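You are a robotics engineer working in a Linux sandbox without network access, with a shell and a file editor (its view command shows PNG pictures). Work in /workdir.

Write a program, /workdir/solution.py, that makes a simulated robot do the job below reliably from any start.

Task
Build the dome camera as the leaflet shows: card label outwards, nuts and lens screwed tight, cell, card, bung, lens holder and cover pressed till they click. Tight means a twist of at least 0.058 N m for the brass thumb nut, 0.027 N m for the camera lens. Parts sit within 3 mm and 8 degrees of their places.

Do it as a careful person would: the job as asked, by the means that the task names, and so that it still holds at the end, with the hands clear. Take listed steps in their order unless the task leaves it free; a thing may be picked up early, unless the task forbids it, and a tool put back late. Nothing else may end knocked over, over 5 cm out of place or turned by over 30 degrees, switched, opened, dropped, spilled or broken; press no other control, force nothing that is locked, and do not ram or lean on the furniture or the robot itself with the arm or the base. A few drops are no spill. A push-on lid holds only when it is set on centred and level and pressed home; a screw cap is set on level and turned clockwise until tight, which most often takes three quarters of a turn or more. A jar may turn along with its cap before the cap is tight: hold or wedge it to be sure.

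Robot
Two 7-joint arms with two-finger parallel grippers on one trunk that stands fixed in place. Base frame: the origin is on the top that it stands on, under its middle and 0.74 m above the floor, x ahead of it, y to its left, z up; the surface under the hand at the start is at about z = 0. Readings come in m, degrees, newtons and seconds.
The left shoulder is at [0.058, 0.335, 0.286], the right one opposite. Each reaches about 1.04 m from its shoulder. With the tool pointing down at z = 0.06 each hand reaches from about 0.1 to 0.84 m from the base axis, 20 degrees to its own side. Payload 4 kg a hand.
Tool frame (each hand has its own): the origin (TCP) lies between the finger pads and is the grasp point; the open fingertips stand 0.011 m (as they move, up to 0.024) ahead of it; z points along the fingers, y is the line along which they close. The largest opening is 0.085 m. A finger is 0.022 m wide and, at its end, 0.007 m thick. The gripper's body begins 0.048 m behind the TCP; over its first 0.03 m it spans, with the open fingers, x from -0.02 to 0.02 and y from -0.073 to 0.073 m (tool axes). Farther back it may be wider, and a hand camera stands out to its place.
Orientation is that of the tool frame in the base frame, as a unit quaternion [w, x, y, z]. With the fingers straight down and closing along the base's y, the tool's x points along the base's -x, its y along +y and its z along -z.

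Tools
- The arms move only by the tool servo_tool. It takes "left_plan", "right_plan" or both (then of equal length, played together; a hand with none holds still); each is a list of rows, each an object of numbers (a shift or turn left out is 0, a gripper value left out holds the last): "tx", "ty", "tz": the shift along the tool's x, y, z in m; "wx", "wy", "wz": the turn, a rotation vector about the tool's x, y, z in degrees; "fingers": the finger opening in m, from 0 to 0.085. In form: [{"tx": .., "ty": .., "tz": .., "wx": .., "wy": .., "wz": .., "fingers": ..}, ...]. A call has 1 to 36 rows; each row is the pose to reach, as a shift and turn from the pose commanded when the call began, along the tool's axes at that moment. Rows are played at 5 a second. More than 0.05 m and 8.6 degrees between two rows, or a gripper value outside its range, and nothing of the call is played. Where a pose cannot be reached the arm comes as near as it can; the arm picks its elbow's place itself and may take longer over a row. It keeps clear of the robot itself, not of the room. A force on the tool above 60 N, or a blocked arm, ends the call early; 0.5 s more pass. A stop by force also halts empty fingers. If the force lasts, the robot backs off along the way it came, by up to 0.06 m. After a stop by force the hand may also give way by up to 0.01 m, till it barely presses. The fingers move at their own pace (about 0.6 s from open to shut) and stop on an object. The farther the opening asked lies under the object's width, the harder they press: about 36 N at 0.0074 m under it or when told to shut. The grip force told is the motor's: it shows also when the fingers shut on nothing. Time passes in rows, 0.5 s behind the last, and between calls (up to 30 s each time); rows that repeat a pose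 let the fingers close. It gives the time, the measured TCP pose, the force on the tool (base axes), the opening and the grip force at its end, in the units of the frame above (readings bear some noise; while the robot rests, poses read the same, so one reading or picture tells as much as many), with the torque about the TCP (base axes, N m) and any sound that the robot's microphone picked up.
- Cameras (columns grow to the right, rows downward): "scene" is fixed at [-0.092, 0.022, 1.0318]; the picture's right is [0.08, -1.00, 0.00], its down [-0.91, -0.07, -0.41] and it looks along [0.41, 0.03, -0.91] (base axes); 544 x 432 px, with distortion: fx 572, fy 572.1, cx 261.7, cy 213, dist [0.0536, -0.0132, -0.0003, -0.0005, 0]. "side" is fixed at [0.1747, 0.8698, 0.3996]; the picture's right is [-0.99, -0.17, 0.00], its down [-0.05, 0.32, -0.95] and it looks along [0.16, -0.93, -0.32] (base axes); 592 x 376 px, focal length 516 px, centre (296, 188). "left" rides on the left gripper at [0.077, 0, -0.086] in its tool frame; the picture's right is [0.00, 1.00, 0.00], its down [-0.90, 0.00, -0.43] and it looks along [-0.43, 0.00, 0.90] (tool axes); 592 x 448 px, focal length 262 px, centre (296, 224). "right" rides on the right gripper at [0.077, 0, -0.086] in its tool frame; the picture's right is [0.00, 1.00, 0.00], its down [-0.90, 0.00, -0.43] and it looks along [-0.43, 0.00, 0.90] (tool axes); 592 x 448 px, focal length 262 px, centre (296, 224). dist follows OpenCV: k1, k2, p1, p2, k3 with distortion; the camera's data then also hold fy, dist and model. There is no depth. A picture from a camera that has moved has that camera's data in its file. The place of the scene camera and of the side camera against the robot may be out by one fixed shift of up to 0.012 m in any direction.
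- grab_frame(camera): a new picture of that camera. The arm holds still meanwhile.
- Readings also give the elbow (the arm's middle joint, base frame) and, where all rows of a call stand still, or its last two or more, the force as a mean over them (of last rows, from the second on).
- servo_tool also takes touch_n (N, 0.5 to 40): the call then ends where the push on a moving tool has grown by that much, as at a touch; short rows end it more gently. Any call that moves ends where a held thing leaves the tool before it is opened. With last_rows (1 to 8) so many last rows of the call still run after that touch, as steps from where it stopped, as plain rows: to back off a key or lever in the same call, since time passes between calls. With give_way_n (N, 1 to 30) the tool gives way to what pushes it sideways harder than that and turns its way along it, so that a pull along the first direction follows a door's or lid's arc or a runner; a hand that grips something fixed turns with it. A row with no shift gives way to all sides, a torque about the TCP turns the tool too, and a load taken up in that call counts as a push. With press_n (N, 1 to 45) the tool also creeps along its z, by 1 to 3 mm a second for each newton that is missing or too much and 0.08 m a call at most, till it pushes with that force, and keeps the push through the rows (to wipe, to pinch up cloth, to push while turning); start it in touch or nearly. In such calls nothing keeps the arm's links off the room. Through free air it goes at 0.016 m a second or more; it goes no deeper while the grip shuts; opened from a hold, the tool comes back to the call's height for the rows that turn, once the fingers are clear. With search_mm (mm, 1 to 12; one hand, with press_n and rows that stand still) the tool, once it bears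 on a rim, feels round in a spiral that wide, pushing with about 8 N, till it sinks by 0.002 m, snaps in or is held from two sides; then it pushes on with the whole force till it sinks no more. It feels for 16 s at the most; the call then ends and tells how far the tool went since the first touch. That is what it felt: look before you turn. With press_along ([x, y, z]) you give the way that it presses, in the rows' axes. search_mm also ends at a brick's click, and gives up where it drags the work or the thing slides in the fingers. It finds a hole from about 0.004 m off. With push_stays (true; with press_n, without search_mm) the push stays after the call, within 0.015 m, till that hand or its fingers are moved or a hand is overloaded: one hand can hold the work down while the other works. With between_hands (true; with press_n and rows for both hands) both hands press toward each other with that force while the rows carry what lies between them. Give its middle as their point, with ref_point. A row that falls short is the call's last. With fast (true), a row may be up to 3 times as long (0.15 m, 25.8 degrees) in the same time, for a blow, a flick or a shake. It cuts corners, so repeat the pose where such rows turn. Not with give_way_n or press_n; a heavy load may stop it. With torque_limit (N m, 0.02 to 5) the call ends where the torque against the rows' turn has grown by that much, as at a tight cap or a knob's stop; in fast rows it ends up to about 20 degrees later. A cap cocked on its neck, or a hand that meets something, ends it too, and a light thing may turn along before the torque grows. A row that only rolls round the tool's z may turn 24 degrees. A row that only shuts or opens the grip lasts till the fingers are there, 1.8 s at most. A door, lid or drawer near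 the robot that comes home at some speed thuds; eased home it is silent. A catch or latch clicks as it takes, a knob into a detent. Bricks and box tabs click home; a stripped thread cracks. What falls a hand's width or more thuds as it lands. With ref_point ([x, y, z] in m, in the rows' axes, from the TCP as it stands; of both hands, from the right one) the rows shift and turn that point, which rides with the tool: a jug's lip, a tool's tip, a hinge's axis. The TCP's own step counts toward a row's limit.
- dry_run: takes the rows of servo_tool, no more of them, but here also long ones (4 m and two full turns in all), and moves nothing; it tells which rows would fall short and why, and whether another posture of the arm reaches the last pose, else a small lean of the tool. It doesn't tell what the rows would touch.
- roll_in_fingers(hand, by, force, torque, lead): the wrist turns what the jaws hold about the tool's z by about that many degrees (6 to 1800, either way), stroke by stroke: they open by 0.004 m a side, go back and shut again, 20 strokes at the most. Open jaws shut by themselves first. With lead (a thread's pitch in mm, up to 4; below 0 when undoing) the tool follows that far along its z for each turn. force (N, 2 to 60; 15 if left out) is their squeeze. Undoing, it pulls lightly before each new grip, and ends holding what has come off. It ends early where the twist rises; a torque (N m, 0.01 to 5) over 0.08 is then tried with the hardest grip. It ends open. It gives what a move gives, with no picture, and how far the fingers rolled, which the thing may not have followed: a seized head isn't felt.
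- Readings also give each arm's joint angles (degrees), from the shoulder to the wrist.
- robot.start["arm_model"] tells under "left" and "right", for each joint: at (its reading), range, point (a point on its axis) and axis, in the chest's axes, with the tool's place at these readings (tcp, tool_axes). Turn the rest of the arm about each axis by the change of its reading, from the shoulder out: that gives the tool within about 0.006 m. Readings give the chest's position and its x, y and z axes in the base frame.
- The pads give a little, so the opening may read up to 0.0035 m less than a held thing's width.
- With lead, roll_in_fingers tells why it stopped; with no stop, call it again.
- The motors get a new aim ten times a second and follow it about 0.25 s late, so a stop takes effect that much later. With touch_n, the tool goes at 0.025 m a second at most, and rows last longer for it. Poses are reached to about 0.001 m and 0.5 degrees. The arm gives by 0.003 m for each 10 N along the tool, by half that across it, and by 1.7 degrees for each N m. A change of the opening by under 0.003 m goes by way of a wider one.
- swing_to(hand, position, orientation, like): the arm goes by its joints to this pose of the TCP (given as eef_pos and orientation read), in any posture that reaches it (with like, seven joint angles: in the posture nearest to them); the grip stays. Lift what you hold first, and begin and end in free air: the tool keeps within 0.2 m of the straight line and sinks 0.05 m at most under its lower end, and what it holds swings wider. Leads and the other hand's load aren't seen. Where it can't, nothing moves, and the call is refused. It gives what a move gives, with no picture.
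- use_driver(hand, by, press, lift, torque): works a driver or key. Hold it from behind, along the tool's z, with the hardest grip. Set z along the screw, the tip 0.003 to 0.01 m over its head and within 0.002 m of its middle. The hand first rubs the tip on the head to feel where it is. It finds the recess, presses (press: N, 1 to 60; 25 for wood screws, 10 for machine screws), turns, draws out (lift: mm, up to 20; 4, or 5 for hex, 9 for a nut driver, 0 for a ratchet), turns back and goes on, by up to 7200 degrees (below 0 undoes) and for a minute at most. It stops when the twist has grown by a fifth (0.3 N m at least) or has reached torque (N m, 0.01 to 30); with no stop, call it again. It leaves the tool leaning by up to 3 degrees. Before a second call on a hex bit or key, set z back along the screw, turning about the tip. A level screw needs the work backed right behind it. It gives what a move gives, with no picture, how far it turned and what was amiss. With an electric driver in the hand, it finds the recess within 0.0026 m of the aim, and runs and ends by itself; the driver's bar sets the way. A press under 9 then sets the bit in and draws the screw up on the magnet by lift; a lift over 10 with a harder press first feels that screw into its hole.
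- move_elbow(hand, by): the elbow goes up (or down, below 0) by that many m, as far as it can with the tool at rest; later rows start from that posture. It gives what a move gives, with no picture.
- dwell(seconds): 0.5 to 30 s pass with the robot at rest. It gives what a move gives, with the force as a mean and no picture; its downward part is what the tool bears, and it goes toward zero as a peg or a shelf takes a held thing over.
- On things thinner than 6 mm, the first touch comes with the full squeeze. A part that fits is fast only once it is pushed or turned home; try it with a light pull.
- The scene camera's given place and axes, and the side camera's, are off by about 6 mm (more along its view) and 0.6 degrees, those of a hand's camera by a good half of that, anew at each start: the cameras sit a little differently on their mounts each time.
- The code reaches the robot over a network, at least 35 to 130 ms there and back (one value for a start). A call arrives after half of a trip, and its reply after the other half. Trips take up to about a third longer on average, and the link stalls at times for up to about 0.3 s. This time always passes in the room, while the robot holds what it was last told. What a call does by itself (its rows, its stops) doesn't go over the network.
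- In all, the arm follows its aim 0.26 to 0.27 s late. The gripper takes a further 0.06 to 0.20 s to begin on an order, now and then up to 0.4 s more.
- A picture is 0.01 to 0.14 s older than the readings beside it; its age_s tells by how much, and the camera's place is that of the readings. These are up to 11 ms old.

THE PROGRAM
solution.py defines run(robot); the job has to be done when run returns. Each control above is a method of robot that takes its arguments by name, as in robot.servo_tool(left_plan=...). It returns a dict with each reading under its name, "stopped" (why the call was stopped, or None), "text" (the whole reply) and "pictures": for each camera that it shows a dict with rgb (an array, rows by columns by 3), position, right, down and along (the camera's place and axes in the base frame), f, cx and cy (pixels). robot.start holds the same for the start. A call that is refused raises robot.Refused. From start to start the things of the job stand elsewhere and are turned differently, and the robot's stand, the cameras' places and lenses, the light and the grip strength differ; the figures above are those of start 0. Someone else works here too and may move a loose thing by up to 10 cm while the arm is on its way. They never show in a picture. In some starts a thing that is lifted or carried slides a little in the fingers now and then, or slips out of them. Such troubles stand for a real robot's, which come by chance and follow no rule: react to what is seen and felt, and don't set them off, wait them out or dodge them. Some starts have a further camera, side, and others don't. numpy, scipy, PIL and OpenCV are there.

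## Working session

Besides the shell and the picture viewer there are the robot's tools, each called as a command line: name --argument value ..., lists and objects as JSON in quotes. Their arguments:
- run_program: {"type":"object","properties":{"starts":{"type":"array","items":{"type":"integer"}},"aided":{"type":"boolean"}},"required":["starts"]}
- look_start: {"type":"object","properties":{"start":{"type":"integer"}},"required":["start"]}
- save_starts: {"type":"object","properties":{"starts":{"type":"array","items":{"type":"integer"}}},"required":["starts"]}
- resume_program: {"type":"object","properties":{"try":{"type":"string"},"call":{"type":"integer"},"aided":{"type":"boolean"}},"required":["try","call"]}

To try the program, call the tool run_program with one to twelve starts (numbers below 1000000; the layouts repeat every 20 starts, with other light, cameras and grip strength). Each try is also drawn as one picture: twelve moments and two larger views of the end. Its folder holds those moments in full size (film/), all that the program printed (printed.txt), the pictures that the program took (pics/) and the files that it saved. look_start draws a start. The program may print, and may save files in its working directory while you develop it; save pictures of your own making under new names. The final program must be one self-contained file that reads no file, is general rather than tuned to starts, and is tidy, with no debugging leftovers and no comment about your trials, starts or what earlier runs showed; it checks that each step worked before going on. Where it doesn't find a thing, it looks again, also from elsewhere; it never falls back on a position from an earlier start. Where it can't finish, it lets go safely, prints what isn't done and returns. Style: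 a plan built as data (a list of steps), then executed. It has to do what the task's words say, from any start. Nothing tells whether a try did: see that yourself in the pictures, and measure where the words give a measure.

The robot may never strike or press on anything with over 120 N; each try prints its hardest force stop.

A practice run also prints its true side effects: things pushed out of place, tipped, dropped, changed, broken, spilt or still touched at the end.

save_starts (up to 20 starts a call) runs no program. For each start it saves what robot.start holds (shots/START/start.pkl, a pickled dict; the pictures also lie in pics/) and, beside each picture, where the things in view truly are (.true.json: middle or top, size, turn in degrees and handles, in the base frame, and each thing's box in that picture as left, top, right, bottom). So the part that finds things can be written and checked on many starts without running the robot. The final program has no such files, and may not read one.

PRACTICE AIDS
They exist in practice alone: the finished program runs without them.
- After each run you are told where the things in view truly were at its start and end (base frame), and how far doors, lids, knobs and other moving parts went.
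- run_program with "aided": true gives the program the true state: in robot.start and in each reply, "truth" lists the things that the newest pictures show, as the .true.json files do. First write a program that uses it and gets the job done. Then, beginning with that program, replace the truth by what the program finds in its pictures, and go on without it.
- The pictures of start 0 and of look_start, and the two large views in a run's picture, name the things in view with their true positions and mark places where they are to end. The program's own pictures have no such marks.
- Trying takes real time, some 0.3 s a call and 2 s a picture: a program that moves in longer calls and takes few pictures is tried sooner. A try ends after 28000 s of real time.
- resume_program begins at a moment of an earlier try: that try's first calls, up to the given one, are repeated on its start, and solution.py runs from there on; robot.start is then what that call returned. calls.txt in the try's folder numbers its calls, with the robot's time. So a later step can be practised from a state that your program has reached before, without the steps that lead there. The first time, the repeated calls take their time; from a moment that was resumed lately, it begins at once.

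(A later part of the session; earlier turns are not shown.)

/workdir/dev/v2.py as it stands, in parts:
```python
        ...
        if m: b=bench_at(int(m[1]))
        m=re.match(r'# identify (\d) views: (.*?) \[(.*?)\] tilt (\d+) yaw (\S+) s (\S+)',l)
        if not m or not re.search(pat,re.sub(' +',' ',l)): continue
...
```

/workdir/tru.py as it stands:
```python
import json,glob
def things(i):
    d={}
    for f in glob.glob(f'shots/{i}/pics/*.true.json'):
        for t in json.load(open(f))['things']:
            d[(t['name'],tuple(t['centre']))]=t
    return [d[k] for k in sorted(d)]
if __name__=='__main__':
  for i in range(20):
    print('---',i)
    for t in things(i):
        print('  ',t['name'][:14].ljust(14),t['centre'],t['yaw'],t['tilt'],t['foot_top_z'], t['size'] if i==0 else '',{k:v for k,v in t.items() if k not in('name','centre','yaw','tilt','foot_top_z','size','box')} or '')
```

```bash
cd /workdir; cat dev/fake.py; cat dev/rec.py; cat dev/t9.py; cat lg lx
```

```text
import sys,glob,pickle,os,time,traceback
os.environ['OMP_NUM_THREADS']=os.environ['OPENBLAS_NUM_THREADS']='1'
os.chdir('/workdir');sys.path.insert(0,'/workdir')
for f in sorted(glob.glob('/workdir/src/*.py')): exec(compile(open(f).read(),f,'exec'),globals())
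cv2.setNumThreads(1);np.set_printoptions(precision=4,suppress=True,linewidth=170)
from tru import things
SHORT={'clock cell':CELL,'drying capsule':CAPSULE,'cable hole bung':BUNG,'memory card':CARD,'blue circuit board':BLUE_BOARD,'board spacer':SPACER,'green sensor board':GREEN_BOARD,'brass thumb nut':NUT,'lens holder':HOLDER,'night lamp ring':RING,'camera lens':LENS,'lens collar':COLLAR,'dome cover':COVER}
def colour(p):
    if p=='table': return np.array([55,90,125.])
    if not p or p=='mat': return np.array([125,125,125.])
    v,r,b=PAINTS[p][0];c=np.exp([r,0,b]);return c/c.max()*133*np.exp(v)-8
def render(cam,solids):
    u,v=np.meshgrid(np.arange(592)-295.5,np.arange(448)-223.5);D=np.dstack([u/262.5,v/262.5,np.ones_like(u)]).astype(np.float32)
    zb=np.full(u.shape,9.,np.float32);im=np.zeros(u.shape+(3,),np.float32)+90
    for s in solids:
        c=cam.local(s.corners()*1.0)
        if c[:,2].max()<.01: continue
        x0,y0,x1,y1=0,0,592,448
        if c[:,2].min()>.01:
            px=c[:,:2]/c[:,2:]*262.5+[296,224];m=2+.04*np.ptp(px,axis=0).max();x0,y0=np.clip(px.min(0)-m,0,[592,448]).astype(int);x1,y1=np.clip(px.max(0)+m,0,[592,448]).astype(int)
            if x1<=x0 or y1<=y0: continue
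        o=s.pose.local(cam.at).astype(np.float32);d=D[y0:y1,x0:x1]@(cam.axes.T@s.pose.axes).astype(np.float32)+np.float32(1e-9);h=s.half.astype(np.float32)
        a,b=(-h-o)/d,(h-o)/d;lo,hi=np.minimum(a,b),np.maximum(a,b)
        def cyl(r):
            A=d[...,0]**2+d[...,1]**2;B=d[...,0]*o[0]+d[...,1]*o[1];q=B*B-A*(o[0]**2+o[1]**2-r*r);w=np.sqrt(np.maximum(q,0));return np.where(q>0,(-B-w)/A,9),np.where(q>0,(-B+w)/A,-9)
        if s.round:
            c0,c1=cyl(h[0]);t0,t1=np.maximum(c0,lo[...,2]),np.minimum(c1,hi[...,2]);up=np.where(c0<lo[...,2],abs(s.pose.axes[2,2]),.6*(1-abs(s.pose.axes[2,2])))
            if s.bore: b0,b1=cyl(s.bore);i=(t0>b0)&(t0<b1);t0=np.where(i,b1,t0);up=np.where(i,-.5,up)
        else: t0,t1=lo.max(2),hi.min(2);up=np.abs(s.pose.axes[2])[lo.argmax(2)]
        hit=(t0<t1)&(t0>.01)&(t0<zb[y0:y1,x0:x1]);zb[y0:y1,x0:x1][hit]=t0[hit];im[y0:y1,x0:x1][hit]=colour(s.paint)*np.exp(.6*(up[hit,None]-1))
    return np.clip(cv2.GaussianBlur(im,(0,0),.7)+np.random.randn(448,592,3).astype(np.float32)*1.5,0,255).astype(np.uint8)
class Fake:
    class Refused(Exception): pass
    def __init__(s,i,mishaps=()):
        s.start=pickle.load(open(f'shots/{i}/start.pkl','rb'));s.t=0;s.pics=0;s.mishaps=list(mishaps);s.rng=np.random.default_rng(i);s.verbose=False;s.hits=set()
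        l=Link(s);s.A={h:Arm(l,h,list) for h in('left','right')};s.j={h:a.joints for h,a in s.A.items()};s.cmd={h:a.pose for h,a in s.A.items()};s.op={h:.085 for h in s.A};s.held={h:None for h in s.A}
        T=things(i);r=[t for t in T if t['name'].startswith('night')][0]['centre'];s.B=Bench();s.B.set_base(Pose(np.array([r[0]-.01,r[1]+.135,0])));b=s.b=s.B.base.at;s.parts=[]
        for t in T:
            k=SHORT.get(t['name'])
            if k is None or k in HOMES: continue
            c=np.array(t['centre']);rel=c-b-mm(35,0,0);out=0 if abs(rel[0])/.15>abs(rel[1])/.38 else 1;yaw=heading(np.eye(3)[out]*np.sign(rel[out]))+s.rng.uniform(-15,15)
            ax=turn(Z*yaw)@turn(Y*t['tilt'])@turn(Z*(t['yaw']-yaw if k is HOLDER else 0));z=t['foot_top_z'][0];s.parts.append(resting(k,ax,c,0.008 if z>.006 else 0))
        s.parts+=[Part(k,Pose(b+mm(*h))) for k,h in HOMES.items()]
        if not any(p.kind is COVER for p in s.parts): s.parts.append(Part(COVER,Pose(b+mm(*((175,-312) if i in(3,10,13,19) else (100,-295)),8))))
        for k in SCATTERED:
            while sum(p.kind is k for p in s.parts)<k.count: print('  (made up',k.name,')');s.parts.append(Part(k,Pose(b+mm(-90,-330+25*len(s.parts)%200,8))))
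        s.done=[];s.start=dict(s.start,**s.reply())
    def pose(s,h): return s.A[h].forward(s.j[h])[0]
    def reply(s,**k):
        r=dict(stopped=None,text='',time=s.t,**{} );r.update(k)
        for h in s.A:
            p=s.pose(h);r.update({h+'_eef_pos':p.at.tolist(),h+'_orientation':np.roll(Rotation.from_matrix(p.axes).as_quat(),1).tolist(),h+'_opening':s.op[h],h+'_joint angles':s.j[h].tolist(),h+'_wrist_force':[0,0,0],h+'_torque':[0,0,0],h+'_finger_force':0})
        return r
    def say(s,*a): print('  t%4.0f'%s.t,*a,flush=True)
    def step_of(s,p):
        return next((st for st in PLAN if st.kind is p.kind and flat_distance(p.pose.at,s.b+st.seat.at)<.004),None)
    def support(s,p):
        st=s.step_of(p)
        if st: return p.pose.at[2]-st.rest*MM
        if s.B.at_home(p): return p.pose.at[2]-HOMES[p.kind][2]*MM
        return p.pose.place(p.kind.corners)[:,2].min()-s.B.floors(p.kind,p.middle)[0]
    def to(s,h,pose):
        j=s.A[h].solve(pose,s.j[h])
        if j is None or np.any(np.abs(j)>[175,126,175,145,175,117,175]): s.say('!! IK FAIL',h,pose.at,s.j[h].round(),j);return False
        s.j[h]=j;s.carry(h);return True
    def carry(s,h):
        if s.held[h]: s.held[h][0].pose=s.pose(h)@s.held[h][1]
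        own=s.held[h][0] if s.held[h] else None;pts=s.pose(h).place(hand_points(s.op[h])[::2]);o='left' if h=='right' else 'right'
        for name,sol in [('fixture',s.B.everything()),('other arm',s.A[o].body(s.j[o]))]+[(p.kind.name,p.solids()) for p in s.parts if p is not own]:
            g=clearance(sol,pts)
            if g<-.0008 and not(name=='card' and s.held[o]) and (name,int(s.t/10)) not in s.hits: s.hits.add((name,int(s.t/10)));s.say('!! HIT',h,name,round(g*1e3,1),s.pose(h).at)
    def fingers(s,h,w):
        o='left' if h=='right' else 'right'
        if s.held[h] and w>s.op[h]:
            p=s.held[h][0];s.held[h]=None;gap=s.support(p);st=s.step_of(p)
            if s.held[o]: s.say('HANDED',p.middle-s.b)
            elif st: e=p.pose.at-s.b-st.seat.at;p.pose=Pose(s.b+st.seat.at,p.pose.axes);s.done.append(p);s.say('FIT',p.kind.name,h,'err',(e*1e3).round(1),'yaw %.0f tilt %.0f'%(wrap(p.pose.yaw),p.pose.tilt))
            else:
                s.say('SET',p.kind.name,'tilt %.0f drop %.1f'%(p.pose.tilt,gap*1e3),'tool tilt %.0f'%(180-s.pose(h).tilt),(p.middle-s.b))
                if not s.B.at_home(p): p.pose=resting(p.kind,turn(Z*p.pose.yaw) if p.pose.tilt<25 else p.pose.axes,p.middle,s.B.floors(p.kind,p.middle)[0]).pose
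        if s.held[h]: return
        if w<s.op[h]:
            for p in s.parts:
                g=GRIPS[p.kind];q=s.pose(h).local(p.pose.place(np.linspace(*g.band,21)[:,None]*Z*MM));gw=g.width*MM
                if p.kind is CARD and abs(p.pose.axes[:,1]@s.pose(h).axes[:,1])>.7: gw=.024
                inside=(np.abs(q[:,0])<.011)&(np.abs(q[:,1])<s.op[h]/2)&(q[:,2]<tip_reach(gw))&(q[:,2]>-.02)
                if inside.any() and w<gw<s.op[h]:
                    rel=s.pose(h).inverse()@p.pose;s.say('GRIP',p.kind.name,h,'bear %.1f'%(inside.mean()*np.ptp(g.band)),'dy %.1f'%(q[10,1]*1e3),'tool tilt %.0f'%(180-s.pose(h).tilt),'part tilt %.0f'%p.pose.tilt);rel.at[1]-=q[10,1];s.held[h]=p,rel;w=gw;break
        s.op[h]=w;s.carry(h)
    def servo_tool(s,left_plan=None,right_plan=None,touch_n=None,press_n=None,search_mm=None,press_along=None,torque_limit=None,give_way_n=None):
        h='left' if left_plan is not None else 'right';rows=left_plan if left_plan is not None else right_plan;c=s.cmd[h];out={}
        if not 1<=len(rows)<=36: raise s.Refused('rows %d'%len(rows))
        P=[c@Pose(np.array([r[k] for k in ROW_KEYS[:3]]),turn([r[k] for k in ROW_KEYS[3:]])) for r in rows]
        for a,b in zip([c]+P,P):
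            if np.linalg.norm(a.at-b.at)>.05 or np.linalg.norm(rotvec_of(a.axes.T@b.axes))>8.6: raise s.Refused('too long')
        s.t+=.6
        for a,b,r in zip([c]+P,P,rows):
            s.t+=max(.2,np.linalg.norm(a.at-b.at)/.025*bool(touch_n))
            if 'fingers' in r: s.fingers(h,r['fingers'])
            if touch_n==1.5 and b.place(hand_points(s.op[h]))[:,2].min()<s.B.floors(NUT,b.at)[0]: out['stopped']='touch';break
            if s.held[h] and touch_n and b.at[2]<a.at[2]:
                gap=s.support(Part(s.held[h][0].kind,b@s.held[h][1]))
                gap=min(gap,b.place(hand_points(s.op[h]))[:,2].min()-.008) if s.held[h][0].kind not in HOMES and not s.step_of(s.held[h][0]) and s.B.floors(NUT,b.at)[0]>0 else gap
                if gap<0: b=b.shifted(-Z*gap);out['stopped']='touch'
            if not s.to(h,b): s.cmd[h]=s.pose(h);return s.reply()
            s.cmd[h]=b
            if out: break
            if s.held[h] and b.at[2]>a.at[2] and s.mishaps and s.mishaps[0]==('slip',s.held[h][0].kind.name):
                s.mishaps.pop(0);p=s.held[h][0];s.held[h]=None;s.op[h]=0.;pt=p.middle+mm(12,9,0);pt=s.free(p) if p.kind not in SCATTERED else pt;p.pose=resting(p.kind,turn(Z*s.rng.uniform(0,360))@turn(Y*90*(not p.kind.large)*s.rng.choice([1,-1])),pt,s.B.floors(p.kind,pt)[0]).pose;s.say('~~ slips',p.kind.name);out['stopped']='the held thing left the tool';break
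        if s.mishaps and s.mishaps[0][0]=='move':
            for p in s.parts:
                if p.kind.name==s.mishaps[0][1] and p not in s.done and flat_distance(p.middle,s.pose(h).at)<.01 and s.pose(h).at[2]<.075:
                    s.mishaps.pop(0)
                    for _ in range(99):
                        pt=p.middle+turn(Z*s.rng.uniform(0,360))@X*.07
                        if clearance([q for o in s.parts for q in o.solids()]+[q for q in s.B.everything() if q.bounds[1][2]>.009],pt[None],.025)>0: break
                    p.pose=resting(p.kind,p.pose.axes,pt,s.B.floors(p.kind,pt)[0]).pose;s.say('~~ moved',p.kind.name);break
        if press_n and s.held[h]:
            st=s.step_of(s.held[h][0])
            if st and st.clicks and press_n>5: out['heard']='snap'
        return s.reply(**out)
    def free(s,p):
        for r in np.linspace(.03,.2,400):
            pt=p.middle*[1,1,0]+turn(Z*s.rng.uniform(0,360))@X*r+Z*.012
            if clearance([q for o in s.parts if o is not p for q in o.solids()]+[q for q in s.B.everything() if q.bounds[1][2]>.009],pt[None],p.kind.radius*1.4+.015)>0: return pt
    def swing_to(s,hand,position,orientation,like):
        j=np.array(like);j0=s.j[hand];s.t+=np.abs(j-j0).max()/20+1
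        for q in np.linspace(j0,j,10): s.j[hand]=q;s.carry(hand)
        s.cmd[hand]=s.pose(hand);return s.reply()
    def dwell(s,seconds): s.t+=seconds;return s.reply()
    def roll_in_fingers(s,hand,by,force,torque,lead):
        s.t+=190;w=s.op[hand];s.to(hand,s.pose(hand).shifted(-Z*(.004 if lead>.6 else .0021)));s.cmd[hand]=s.pose(hand);s.fingers(hand,w+.008);return s.reply(stopped='the twist at the wrist rose to the torque asked for',**{'fingers rolled':2000})
    def grab_frame(s,camera):
        s.pics+=1;cam=s.pose(camera)@Pose(CAMERA_AT,turn(rotvec_of(CAMERA_AXES)));fx=[replace(q,paint='table' if i==0 else 'white' if i in(1,2,6) else 'mat') for i,q in enumerate(s.B.fixtures)]
        sol=fx[:3]+fx[5:]+s.B.built()+[replace(q,paint=q.paint or ('white' if q.half[0]>.03 else 'slate' if q.half[0]>.01 else 'metal')) for p in s.parts for q in p.solids()]+[replace(q,paint='black').moved(s.pose(camera)) for q in hand_blocks(s.op[camera])[:6]]
        s.last=render(cam,sol);return dict(text='',pictures={camera:dict(rgb=s.last,position=cam.at,right=cam.axes[:,0],down=cam.axes[:,1],along=cam.axes[:,2],f=262.5,cx=296.,cy=224.)})
class Oracle(Finder):
    def survey(s):
        b=s.bench;f=s.fake;b.set_base(Pose(f.b));b.loose=[Part(p.kind,p.pose,.6) for p in f.parts]
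        for hand in s.hands: hand.splay=np.degrees(np.arcsin(np.clip((f.b[1]*hand.side+0.065)/0.28,0,0.85)))
        for hand in s.hands: hand.park()
    def locate(s,kind):
        s.bench.loose=[Part(p.kind,p.pose,.6) for p in s.fake.parts if p not in s.fake.done]
        return min((p for p in s.bench.loose if p.kind is kind),key=lambda p:p.pose.tilt)
    def follow_base(s,*a): pass
    def shift_of(s,*a): return np.zeros(3)
    def confirm(s,*a): pass
    def search(s,*a): pass
if __name__=='__main__':
    mode=sys.argv[1];mis=[tuple(a.split(':')) for a in sys.argv[2:] if ':' in a]
    if mode=='plan': Finder=Oracle;Hand.look=lambda *a:None
    for i in [int(a) for a in sys.argv[2:] if ':' not in a]:
        f=Fake(i,mis);Oracle.fake=f;t0=time.time();print('=== layout',i,f.b,flush=True)
        try: run(f)
        except Exception: traceback.print_exc(file=sys.stdout)
        print('--- done',len(f.done),'sim %.0f cpu %.0f pics %d'%(f.t,time.time()-t0,f.pics),flush=True)

# ---- development harness (never part of the final program)
import pickle as _pk, time as _tm
np.set_printoptions(precision=4, suppress=True, linewidth=170)
def extra(text):
    keep = [l for l in text.split('\n') if l.strip() and not l.startswith(('left_', 'right_', 'time', 'chest', 'left joints', 'right joints', 'hardest', 'stops so'))]
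    return ' | '.join(keep)[:400]
class Recorder:
    def __init__(s, robot):
        s._r = robot; s.start = robot.start; s.Refused = robot.Refused; s.n = 0; s.pics = 0; s.tag = ''
        s.log = open('log.txt', 'w'); s.meta = open('meta.pkl', 'wb'); s.last = robot.start
        _pk.dump({k: v for k, v in robot.start.items() if k != 'pictures'}, s.meta)
    def note(s, *a):
        print('#', *a, file=s.log, flush=True)
    def __getattr__(s, name):
        def call(**k):
            try: r = getattr(s._r, name)(**k)
            except s.Refused as e:
                s.note('REFUSED', name, e); raise
            if name != 'dry_run': s.n += 1
            if 'left_eef_pos' in r: s.last = r
            if name == 'grab_frame':
                s.truth = r.get('truth') or []; c = k['camera']; m = {a: b for a, b in r['pictures'][c].items() if a != 'rgb'}
                m.update(camera=c, index=s.pics, call=s.n, tag=s.tag, truth=r.get('truth'), reading={a: b for a, b in s.last.items() if a.startswith(('left_', 'right_'))})
                _pk.dump(m, s.meta); s.meta.flush()
                print(s.n, 'PIC', s.pics, c, s.tag, file=s.log, flush=True); s.pics += 1
            elif 'left_eef_pos' in r:
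                h = k.get('hand') or ('left' if 'left_plan' in k else 'right' if 'right_plan' in k else getattr(s, 'h', 'right')); s.h = h
                q = r[h + '_orientation']; A = Rotation.from_quat(np.roll(q, -1)).as_matrix(); P = Pose(np.array(r[h + '_eef_pos']), A)
                o = {a: (round(b, 3) if isinstance(b, float) else b) for a, b in k.items() if not a.endswith('_plan') and a not in ('hand', 'position', 'orientation', 'like')}
                ex = {a: b for a, b in r.items() if not a.startswith(('left', 'right', 'chest')) and a not in ('text', 'pictures', 'truth', 'time', 'stopped', 'hardest press of base, trunk or arm so far', 'stops so far')}
                print(s.n, 't%.0f' % r['time'], name[:5], h[0], len(k.get(h + '_plan', [])), o or '', 'p', (P.at * 1000).round(1), 'yaw %.1f tilt %.1f' % (wrap(P.yaw), 180 - P.tilt), 'F', r[h + '_wrist_force'], 'Tz', r[h + '_torque'][2],
                      'op %.1f g %.0f' % (r[h + '_opening'] * 1000, r[h + '_finger_force']), 'j3 %.0f j7 %.0f' % (r[h + '_joint angles'][2], r[h + '_joint angles'][6]), r['stopped'] or '', ex or '', extra(r['text']), file=s.log, flush=True)
            return r
        return call
from fake import *
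import fake
fake.Finder=Oracle;Hand.look=lambda *a:None
def why(s,joints,solids,shape):
    if joints is None: return 'noik'
    if s.slack(joints)<2.5: return 'lim j%d'%(np.minimum(joints-s.limits[:,0],s.limits[:,1]-joints).argmin()+1)
    c,r=s.balls(joints)
    for q in solids:
        if clearance([q],c[14:],r[14:])<.004: return 'link %s'%q.pose.at.round(2)
    if clearance([s.column],c[36:],r[36:])<.004: return 'wristcol'
    for q in solids+[s.column]:
        if clearance([q],s.forward(joints)[0].place(shape))<.004: return 'hand %s'%q.pose.at.round(2)
of=Arm.room;ot=Arm.travel;W=[]
def fits(s,j,so,sh):
    r=of(s,j,so,sh)
    if r<.004 and W and W[0]: W.append(why(s,j,so,sh))
    return r
def travel(s,goal,fingers=None,onward=()):
    try: ot(s,goal,fingers,onward)
    except Trouble as e:
        if 'no clear' in str(e):
            W[:]=[1]
            try: ot(s,goal,fingers,onward)
            except Trouble: pass
            from collections import Counter
            print('from',s.aim.at,round(s.aim.yaw),s.joints.round(),'to',goal.at,round(goal.yaw),'tilt',round(180-goal.tilt),'other',s.other.pose.at,Counter(W[1:]).most_common(7));W[:]=[]
        raise
Arm.room=fits;Arm.travel=travel
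for i in sys.argv[1:]:
    f=Fake(int(i));Oracle.fake=f;print('===',i);f.say=lambda *a:print(*a) if '!!' in a[0] or 'SET' in a[0] or 'GRIP' in a[0] and (a[-2]!='tool tilt 0' or a[-1]!='part tilt 0') else None;t0=time.time();run(f);print('cpu',round(time.time()-t0),'sim',round(f.t),flush=True)
#!/bin/bash
# lg run from-pattern [n] [width] [exclude]
sed -E 's/ j3 -?[0-9]+ j7 -?[0-9]+//; s/ +/ /g; s/np.float64//g; s/; the commanded pose is now the measured one//; s/; the commanded pose now lies on the row.s line, as far along as the tool got//g; s/\{.stopped in row[^}]*\}//; s/stopped in row ([0-9]+) \((left|right) hand\)/S\1/g; s/the force on the tool changed by as much as was asked/touch/g; s/it sank and bears again, or is held from two sides/sank/g; s/the (left|right) tool went since the first touch/went/g;s/([0-9]\.[0-9][0-9])[0-9]{3,}/\1/g' /workdir/runs/$1/log.txt | awk -v p="$2" '$0~p{f=1} f' | grep -vE "${5:-PIC|dwell}" | head -${3:-60} | cut -c1-${4:-200}
#!/bin/bash
# lx run pattern n [extra exclude]: contact calls only
./lg $1 "$2" 4000 400 "PIC|dwell|# travel|^[0-9]+ t[0-9]+ (servo|swing) . [0-9]+ p .*g [0-9]+ $|^# (press|lower)${4:+|$4}" | sed -E "s/, 'press_along': \[[^]]*\]//; s/'force': 20, //; s/the twist at the wrist rose to the torque asked for/TIGHT/; s/ fingers rolled:.*//; s/ heard: .*//; s/servo //; s/ cpu [0-9.]+//; s/['{}]//g; s/ S[0-9]+: touch$//; s/(S[0-9]+: sank).*/\1/" | head -$3 | cut -c1-190
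```

```bash
cd /workdir; ls runs runs/019* | head -60
```

```text
runs:
002_start0
003_start0
004_start20
005_start13
005_start6
006_start0
006_start10
006_start12
006_start16
006_start17
006_start19
006_start3
006_start7
007_start25
007_start42
007_start5
008_start25
009_start25
010_start20
010_start22
010_start25
010_start40
010_start42
010_start45
010_start60
010_start62
011_start0
011_start1
011_start11
011_start14
011_start2
011_start4
011_start8
011_start9
012_start1
013_start9
014_start4
015_start1
016_start1
017_start1
018_start10
018_start12
018_start13
018_start15
018_start16
018_start17
018_start18
018_start19
018_start3
018_start5
018_start6
018_start7
019_start10
019_start12
019_start13
019_start15
019_start16
019_start17
019_start18
```

```bash
cd /workdir; grep -hE "^# identify .*(card|board|lamp ring)" runs/019_start*/log.txt | sed -E 's/ +/ /g; s/# identify //' | cut -c1-140 | sort -k3,4 -s | awk '{print}' | head -70
```

```text
2 views: blue board [285.6 144.8 22.8] tilt 0 yaw 0.1 s 0.67 ERR [ 0.6 -0.2 -0.2] true tilt 0 yaw -90 cpu 0.4
2 views: blue board [328.1 143.4 22.8] tilt 0 yaw 1.0 s 0.64 ERR [ 0.1 0.4 -0.2] true tilt 0 yaw -89 cpu 32.1
2 views: blue board [335.2 295.2 22.8] tilt 0 yaw 0.0 s 0.61 ERR [ 0.2 0.2 -0.2] true tilt 0 yaw -90 cpu 0.4
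2 views: blue board [333.3 96.2 22.8] tilt 0 yaw -0.1 s 0.67 ERR [0.3 0.2 0.8] true tilt 0 yaw -90 cpu 0.4
2 views: blue board [333.2 -4.8 22.8] tilt 0 yaw 0.3 s 0.64 ERR [0.2 0.2 0.8] true tilt 0 yaw -90 cpu 0.5
2 views: blue board [284.8 144.7 22.8] tilt 0 yaw 0.2 s 0.70 ERR [-0.2 -0.3 -0.2] true tilt 0 yaw -90 cpu 0.4
2 views: blue board [270.4 145. 22.5] tilt 0 yaw 2.8 s 0.68 ERR [-0.6 0. -0.5] true tilt 0 yaw -87 cpu 15.1
2 views: blue board [276.6 26. 37.2] tilt 10 yaw -6.8 s 0.18 ERR [ 0.6 -1. -6.8] true tilt 7 yaw -90 cpu 8.9
2 views: blue board [275.9 27.6 44.1] tilt 7 yaw -0.1 s 0.71 ERR [-0.1 0.6 0.1] true tilt 7 yaw -90 cpu 19.1
2 views: blue board [275.9 27.6 44.1] tilt 7 yaw -0.1 s 0.72 ERR [-0.1 0.6 0.1] true tilt 7 yaw -90 cpu 19.0
2 views: blue board [220.7 100. 13.5] tilt 0 yaw 0.4 s 0.73 ERR [-0.3 -0. -0.5] true tilt 0 yaw -90 cpu 7.3
2 views: blue board [219.9 99.6 13.5] tilt 0 yaw 0.2 s 0.71 ERR [-0.1 -0.4 -0.5] true tilt 0 yaw -90 cpu 6.1
2 views: blue board [219.9 99.7 13.5] tilt 0 yaw 0.3 s 0.00 ERR [-0.1 -0.3 -0.5] true tilt 0 yaw -90 cpu 6.0
2 views: blue board [218.4 100.9 20.6] tilt 15 yaw 2.0 s 0.32 ERR [-1.6 0.9 6.6] true tilt 0 yaw -90 cpu 6.1
4 views: blue board [221.4 100. 20.6] tilt 15 yaw -0.6 s 0.21 ERR [ 1.4 -0. 6.6] true tilt 0 yaw -90 cpu 12.8
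2 views: blue board [221.2 100.3 16.6] tilt 12 yaw 0.1 s 0.45 ERR [1.2 0.3 2.6] true tilt 0 yaw -90 cpu 6.8
2 views: blue board [218.1 100.7 20.6] tilt 15 yaw 1.1 s 0.34 ERR [-1.9 0.7 6.6] true tilt 0 yaw -90 cpu 6.1
4 views: blue board [218.3 100.8 20.6] tilt 15 yaw 1.8 s 0.22 ERR [-1.7 0.8 6.6] true tilt 0 yaw -90 cpu 11.7
2 views: blue board [218.8 99.8 15.6] tilt 9 yaw 0.5 s 0.40 ERR [-1.2 -0.2 1.6] true tilt 0 yaw -90 cpu 6.3
4 views: blue board [218.6 99.8 20.6] tilt 15 yaw 0.5 s 0.22 ERR [-1.4 -0.2 6.6] true tilt 0 yaw -90 cpu 12.2
2 views: blue board [218.3 100.5 20.6] tilt 15 yaw 1.8 s 0.34 ERR [-1.7 0.5 6.6] true tilt 0 yaw -90 cpu 6.7
4 views: blue board [218.3 100.5 20.6] tilt 15 yaw 1.2 s 0.25 ERR [-1.7 0.5 6.6] true tilt 0 yaw -90 cpu 10.7
2 views: blue board [219.1 100.5 18. ] tilt 10 yaw 1.9 s 0.36 ERR [-0.9 0.5 4. ] true tilt 0 yaw -90 cpu 5.2
4 views: blue board [218.3 99.6 20.6] tilt 15 yaw 0.0 s 0.22 ERR [-1.7 -0.4 6.6] true tilt 0 yaw -90 cpu 12.7
2 views: blue board [218.4 98.7 20.6] tilt 15 yaw 3.3 s 0.33 ERR [-1.6 -1.3 6.6] true tilt 0 yaw -90 cpu 5.8
4 views: blue board [218.6 99.5 20.6] tilt 15 yaw 1.0 s 0.21 ERR [-1.4 -0.5 6.6] true tilt 0 yaw -90 cpu 11.4
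2 views: blue board [218.2 100.8 20.6] tilt 15 yaw 0.5 s 0.34 ERR [-1.8 0.8 6.6] true tilt 0 yaw -90 cpu 5.7
4 views: blue board [218.3 100.6 20.6] tilt 15 yaw 0.7 s 0.24 ERR [-1.7 0.6 6.6] true tilt 0 yaw -90 cpu 12.0
2 views: blue board [283.1 45.4 22.8] tilt 0 yaw 0.5 s 0.65 ERR [ 0.1 -0.6 0.8] true tilt 0 yaw -90 cpu 0.5
2 views: blue board [335.1 145.2 22.8] tilt 0 yaw -0.0 s 0.68 ERR [ 0.1 0.2 -0.2] true tilt 0 yaw -90 cpu 0.5
2 views: blue board [285.7 44.7 22.8] tilt 0 yaw -0.1 s 0.68 ERR [-0.3 -0.3 -0.2] true tilt 0 yaw -90 cpu 0.4
2 views: blue board [334.9 195.3 22.8] tilt 0 yaw 0.1 s 0.69 ERR [-0.1 0.3 -0.2] true tilt 0 yaw -90 cpu 0.4
2 views: blue board [282.5 45.3 22.8] tilt 0 yaw 0.4 s 0.68 ERR [0.5 0.3 0.8] true tilt 0 yaw -90 cpu 0.5
2 views: blue board [335.1 145. 22.8] tilt 0 yaw 0.1 s 0.63 ERR [ 0.1 0. -0.2] true tilt 0 yaw -90 cpu 0.5
4 views: card [201.8 129.9 24. ] tilt 0 yaw -0.5 s 0.57 ERR [-0.2 -0.1 0. ] true tilt 0 yaw -90 cpu 4.9
2 views: card [202.2 129.8 35.7] tilt 0 yaw -1.0 s 0.39 ERR [ 0.2 -0.2 11.7] true tilt 0 yaw -90 cpu 0.1
2 views: card [202.2 129.8 35.7] tilt 0 yaw -1.0 s 0.25 ERR [ 0.2 -0.2 11.7] true tilt 0 yaw -90 cpu 0.1
2 views: card [202.7 130.4 24.3] tilt 0 yaw 2.1 s 0.71 ERR [-0.3 0.4 0.3] true tilt 0 yaw -90 cpu 0.1
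2 views: card [203. 130. 24.3] tilt 0 yaw 0.0 s 0.73 ERR [ 0. -0. 0.3] true tilt 0 yaw -90 cpu 0.1
2 views: card [204.8 230. 24.3] tilt 0 yaw 0.0 s 0.57 ERR [-0.2 0. 0.3] true tilt 0 yaw -90 cpu 0.1
2 views: card [205.5 229.5 24.3] tilt 0 yaw -0.3 s 0.55 ERR [ 0.5 -0.5 0.3] true tilt 0 yaw -90 cpu 0.1
2 views: card [205.7 129.8 24.3] tilt 0 yaw 0.2 s 0.54 ERR [-0.3 -0.2 -0.7] true tilt 0 yaw -90 cpu 0.1
4 views: card [247. 227.1 24. ] tilt 0 yaw 1.2 s 0.37 ERR [0. 0.1 0. ] true tilt 0 yaw -89 cpu 5.0
2 views: card [247.9 227.1 33.1] tilt 5 yaw 2.7 s 0.33 ERR [0.9 0.1 9.1] true tilt 0 yaw -89 cpu 0.1
2 views: card [248.1 227. 29.8] tilt 5 yaw 2.3 s 0.31 ERR [ 0.1 -1. 5.8] true tilt 0 yaw -89 cpu 0.2
4 views: card [248.3 227.2 29.8] tilt 5 yaw 2.7 s 0.28 ERR [ 0.3 -0.8 5.8] true tilt 0 yaw -89 cpu 0.1
2 views: card [249.5 227.4 29.4] tilt 5 yaw 5.8 s 0.36 ERR [ 1.5 -0.6 5.4] true tilt 0 yaw -90 cpu 0.1
2 views: card [251.4 228. 24.3] tilt 5 yaw 3.0 s 0.68 ERR [-0.6 -1. 0.3] true tilt 0 yaw -90 cpu 0.1
2 views: card [252.9 79.8 24.3] tilt 0 yaw -0.2 s 0.61 ERR [-0.1 -0.2 0.3] true tilt 0 yaw -90 cpu 0.1
2 views: card [253. 180.5 24.3] tilt 0 yaw 0.4 s 0.63 ERR [0. 0.5 0.3] true tilt 0 yaw -90 cpu 0.1
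2 views: card [254.2 230.1 24.3] tilt 0 yaw 2.9 s 0.69 ERR [-0.8 0.1 0.3] true tilt 0 yaw -90 cpu 0.1
2 views: card [254.2 280. 24.3] tilt 0 yaw 0.3 s 0.70 ERR [-0.8 -0. 0.3] true tilt 0 yaw -90 cpu 0.2
2 views: card [254.9 229.8 24.3] tilt 0 yaw 0.4 s 0.52 ERR [-0.1 -0.2 0.3] true tilt 0 yaw -90 cpu 0.1
2 views: card [255.1 229.9 24.3] tilt 0 yaw 0.0 s 0.58 ERR [ 0.1 -0.1 0.3] true tilt 0 yaw -90 cpu 0.2
2 views: card [255.2 380.2 24.3] tilt 0 yaw 0.0 s 0.72 ERR [0.2 0.2 0.3] true tilt 0 yaw -90 cpu 0.1
2 views: green board [288.1 244.2 20.1] tilt 0 yaw -0.4 s 0.56 ERR [0.1 0.2 0.1] true tilt 0 yaw -90 cpu 0.6
2 views: green board [326.9 242.9 20.1] tilt 0 yaw 0.8 s 0.60 ERR [-0.1 -0.1 0.1] true tilt 0 yaw -89 cpu 35.0
2 views: green board [335.9 395.1 20.1] tilt 0 yaw -0.2 s 0.53 ERR [-0.1 0.1 0.1] true tilt 0 yaw -90 cpu 0.7
2 views: green board [333.1 195.9 20.1] tilt 0 yaw -0.2 s 0.61 ERR [ 0.1 -0.1 0.1] true tilt 0 yaw -90 cpu 0.5
2 views: green board [333.2 95. 20.1] tilt 0 yaw 0.3 s 0.52 ERR [0.2 0. 0.1] true tilt 0 yaw -90 cpu 0.4
2 views: green board [282.9 145.3 20.1] tilt 0 yaw 0.4 s 0.58 ERR [-0.1 -0.7 0.1] true tilt 0 yaw -90 cpu 0.6
2 views: green board [335.2 244.6 20.1] tilt 0 yaw -0.1 s 0.58 ERR [ 0.2 -0.4 0.1] true tilt 0 yaw -90 cpu 0.6
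2 views: green board [289. 144. 20.1] tilt 0 yaw -0.5 s 0.57 ERR [0. 0. 0.1] true tilt 0 yaw -90 cpu 0.5
2 views: green board [333.5 295.5 20.1] tilt 0 yaw 0.1 s 0.49 ERR [0.5 0.5 0.1] true tilt 0 yaw -90 cpu 0.5
2 views: green board [281.9 145.3 20.1] tilt 0 yaw 0.4 s 0.58 ERR [-0.1 0.3 0.1] true tilt 0 yaw -90 cpu 0.5
2 views: green board [335. 244.7 20.1] tilt 0 yaw 0.1 s 0.58 ERR [ 0. -0.3 0.1] true tilt 0 yaw -90 cpu 0.6
2 views: lamp ring [ 281.5 -155.3 20.4] tilt 0 yaw -0.3 s 0.66 ERR [-0.5 0.7 0.3] true tilt 0 yaw -90 cpu 0.7
2 views: lamp ring [ 327. -156.7 20.4] tilt 0 yaw 1.1 s 0.55 ERR [-0. 0.3 0.3] true tilt 0 yaw -89 cpu 0.6
2 views: lamp ring [330.2 -4.8 20.4] tilt 0 yaw 0.0 s 0.63 ERR [0.2 0.2 0.3] true tilt 0 yaw -90 cpu 0.6
2 views: lamp ring [ 329.5 -203.7 20.4] tilt 0 yaw 0.5 s 0.64 ERR [0.5 0.3 0.3] true tilt 0 yaw -90 cpu 0.7
```

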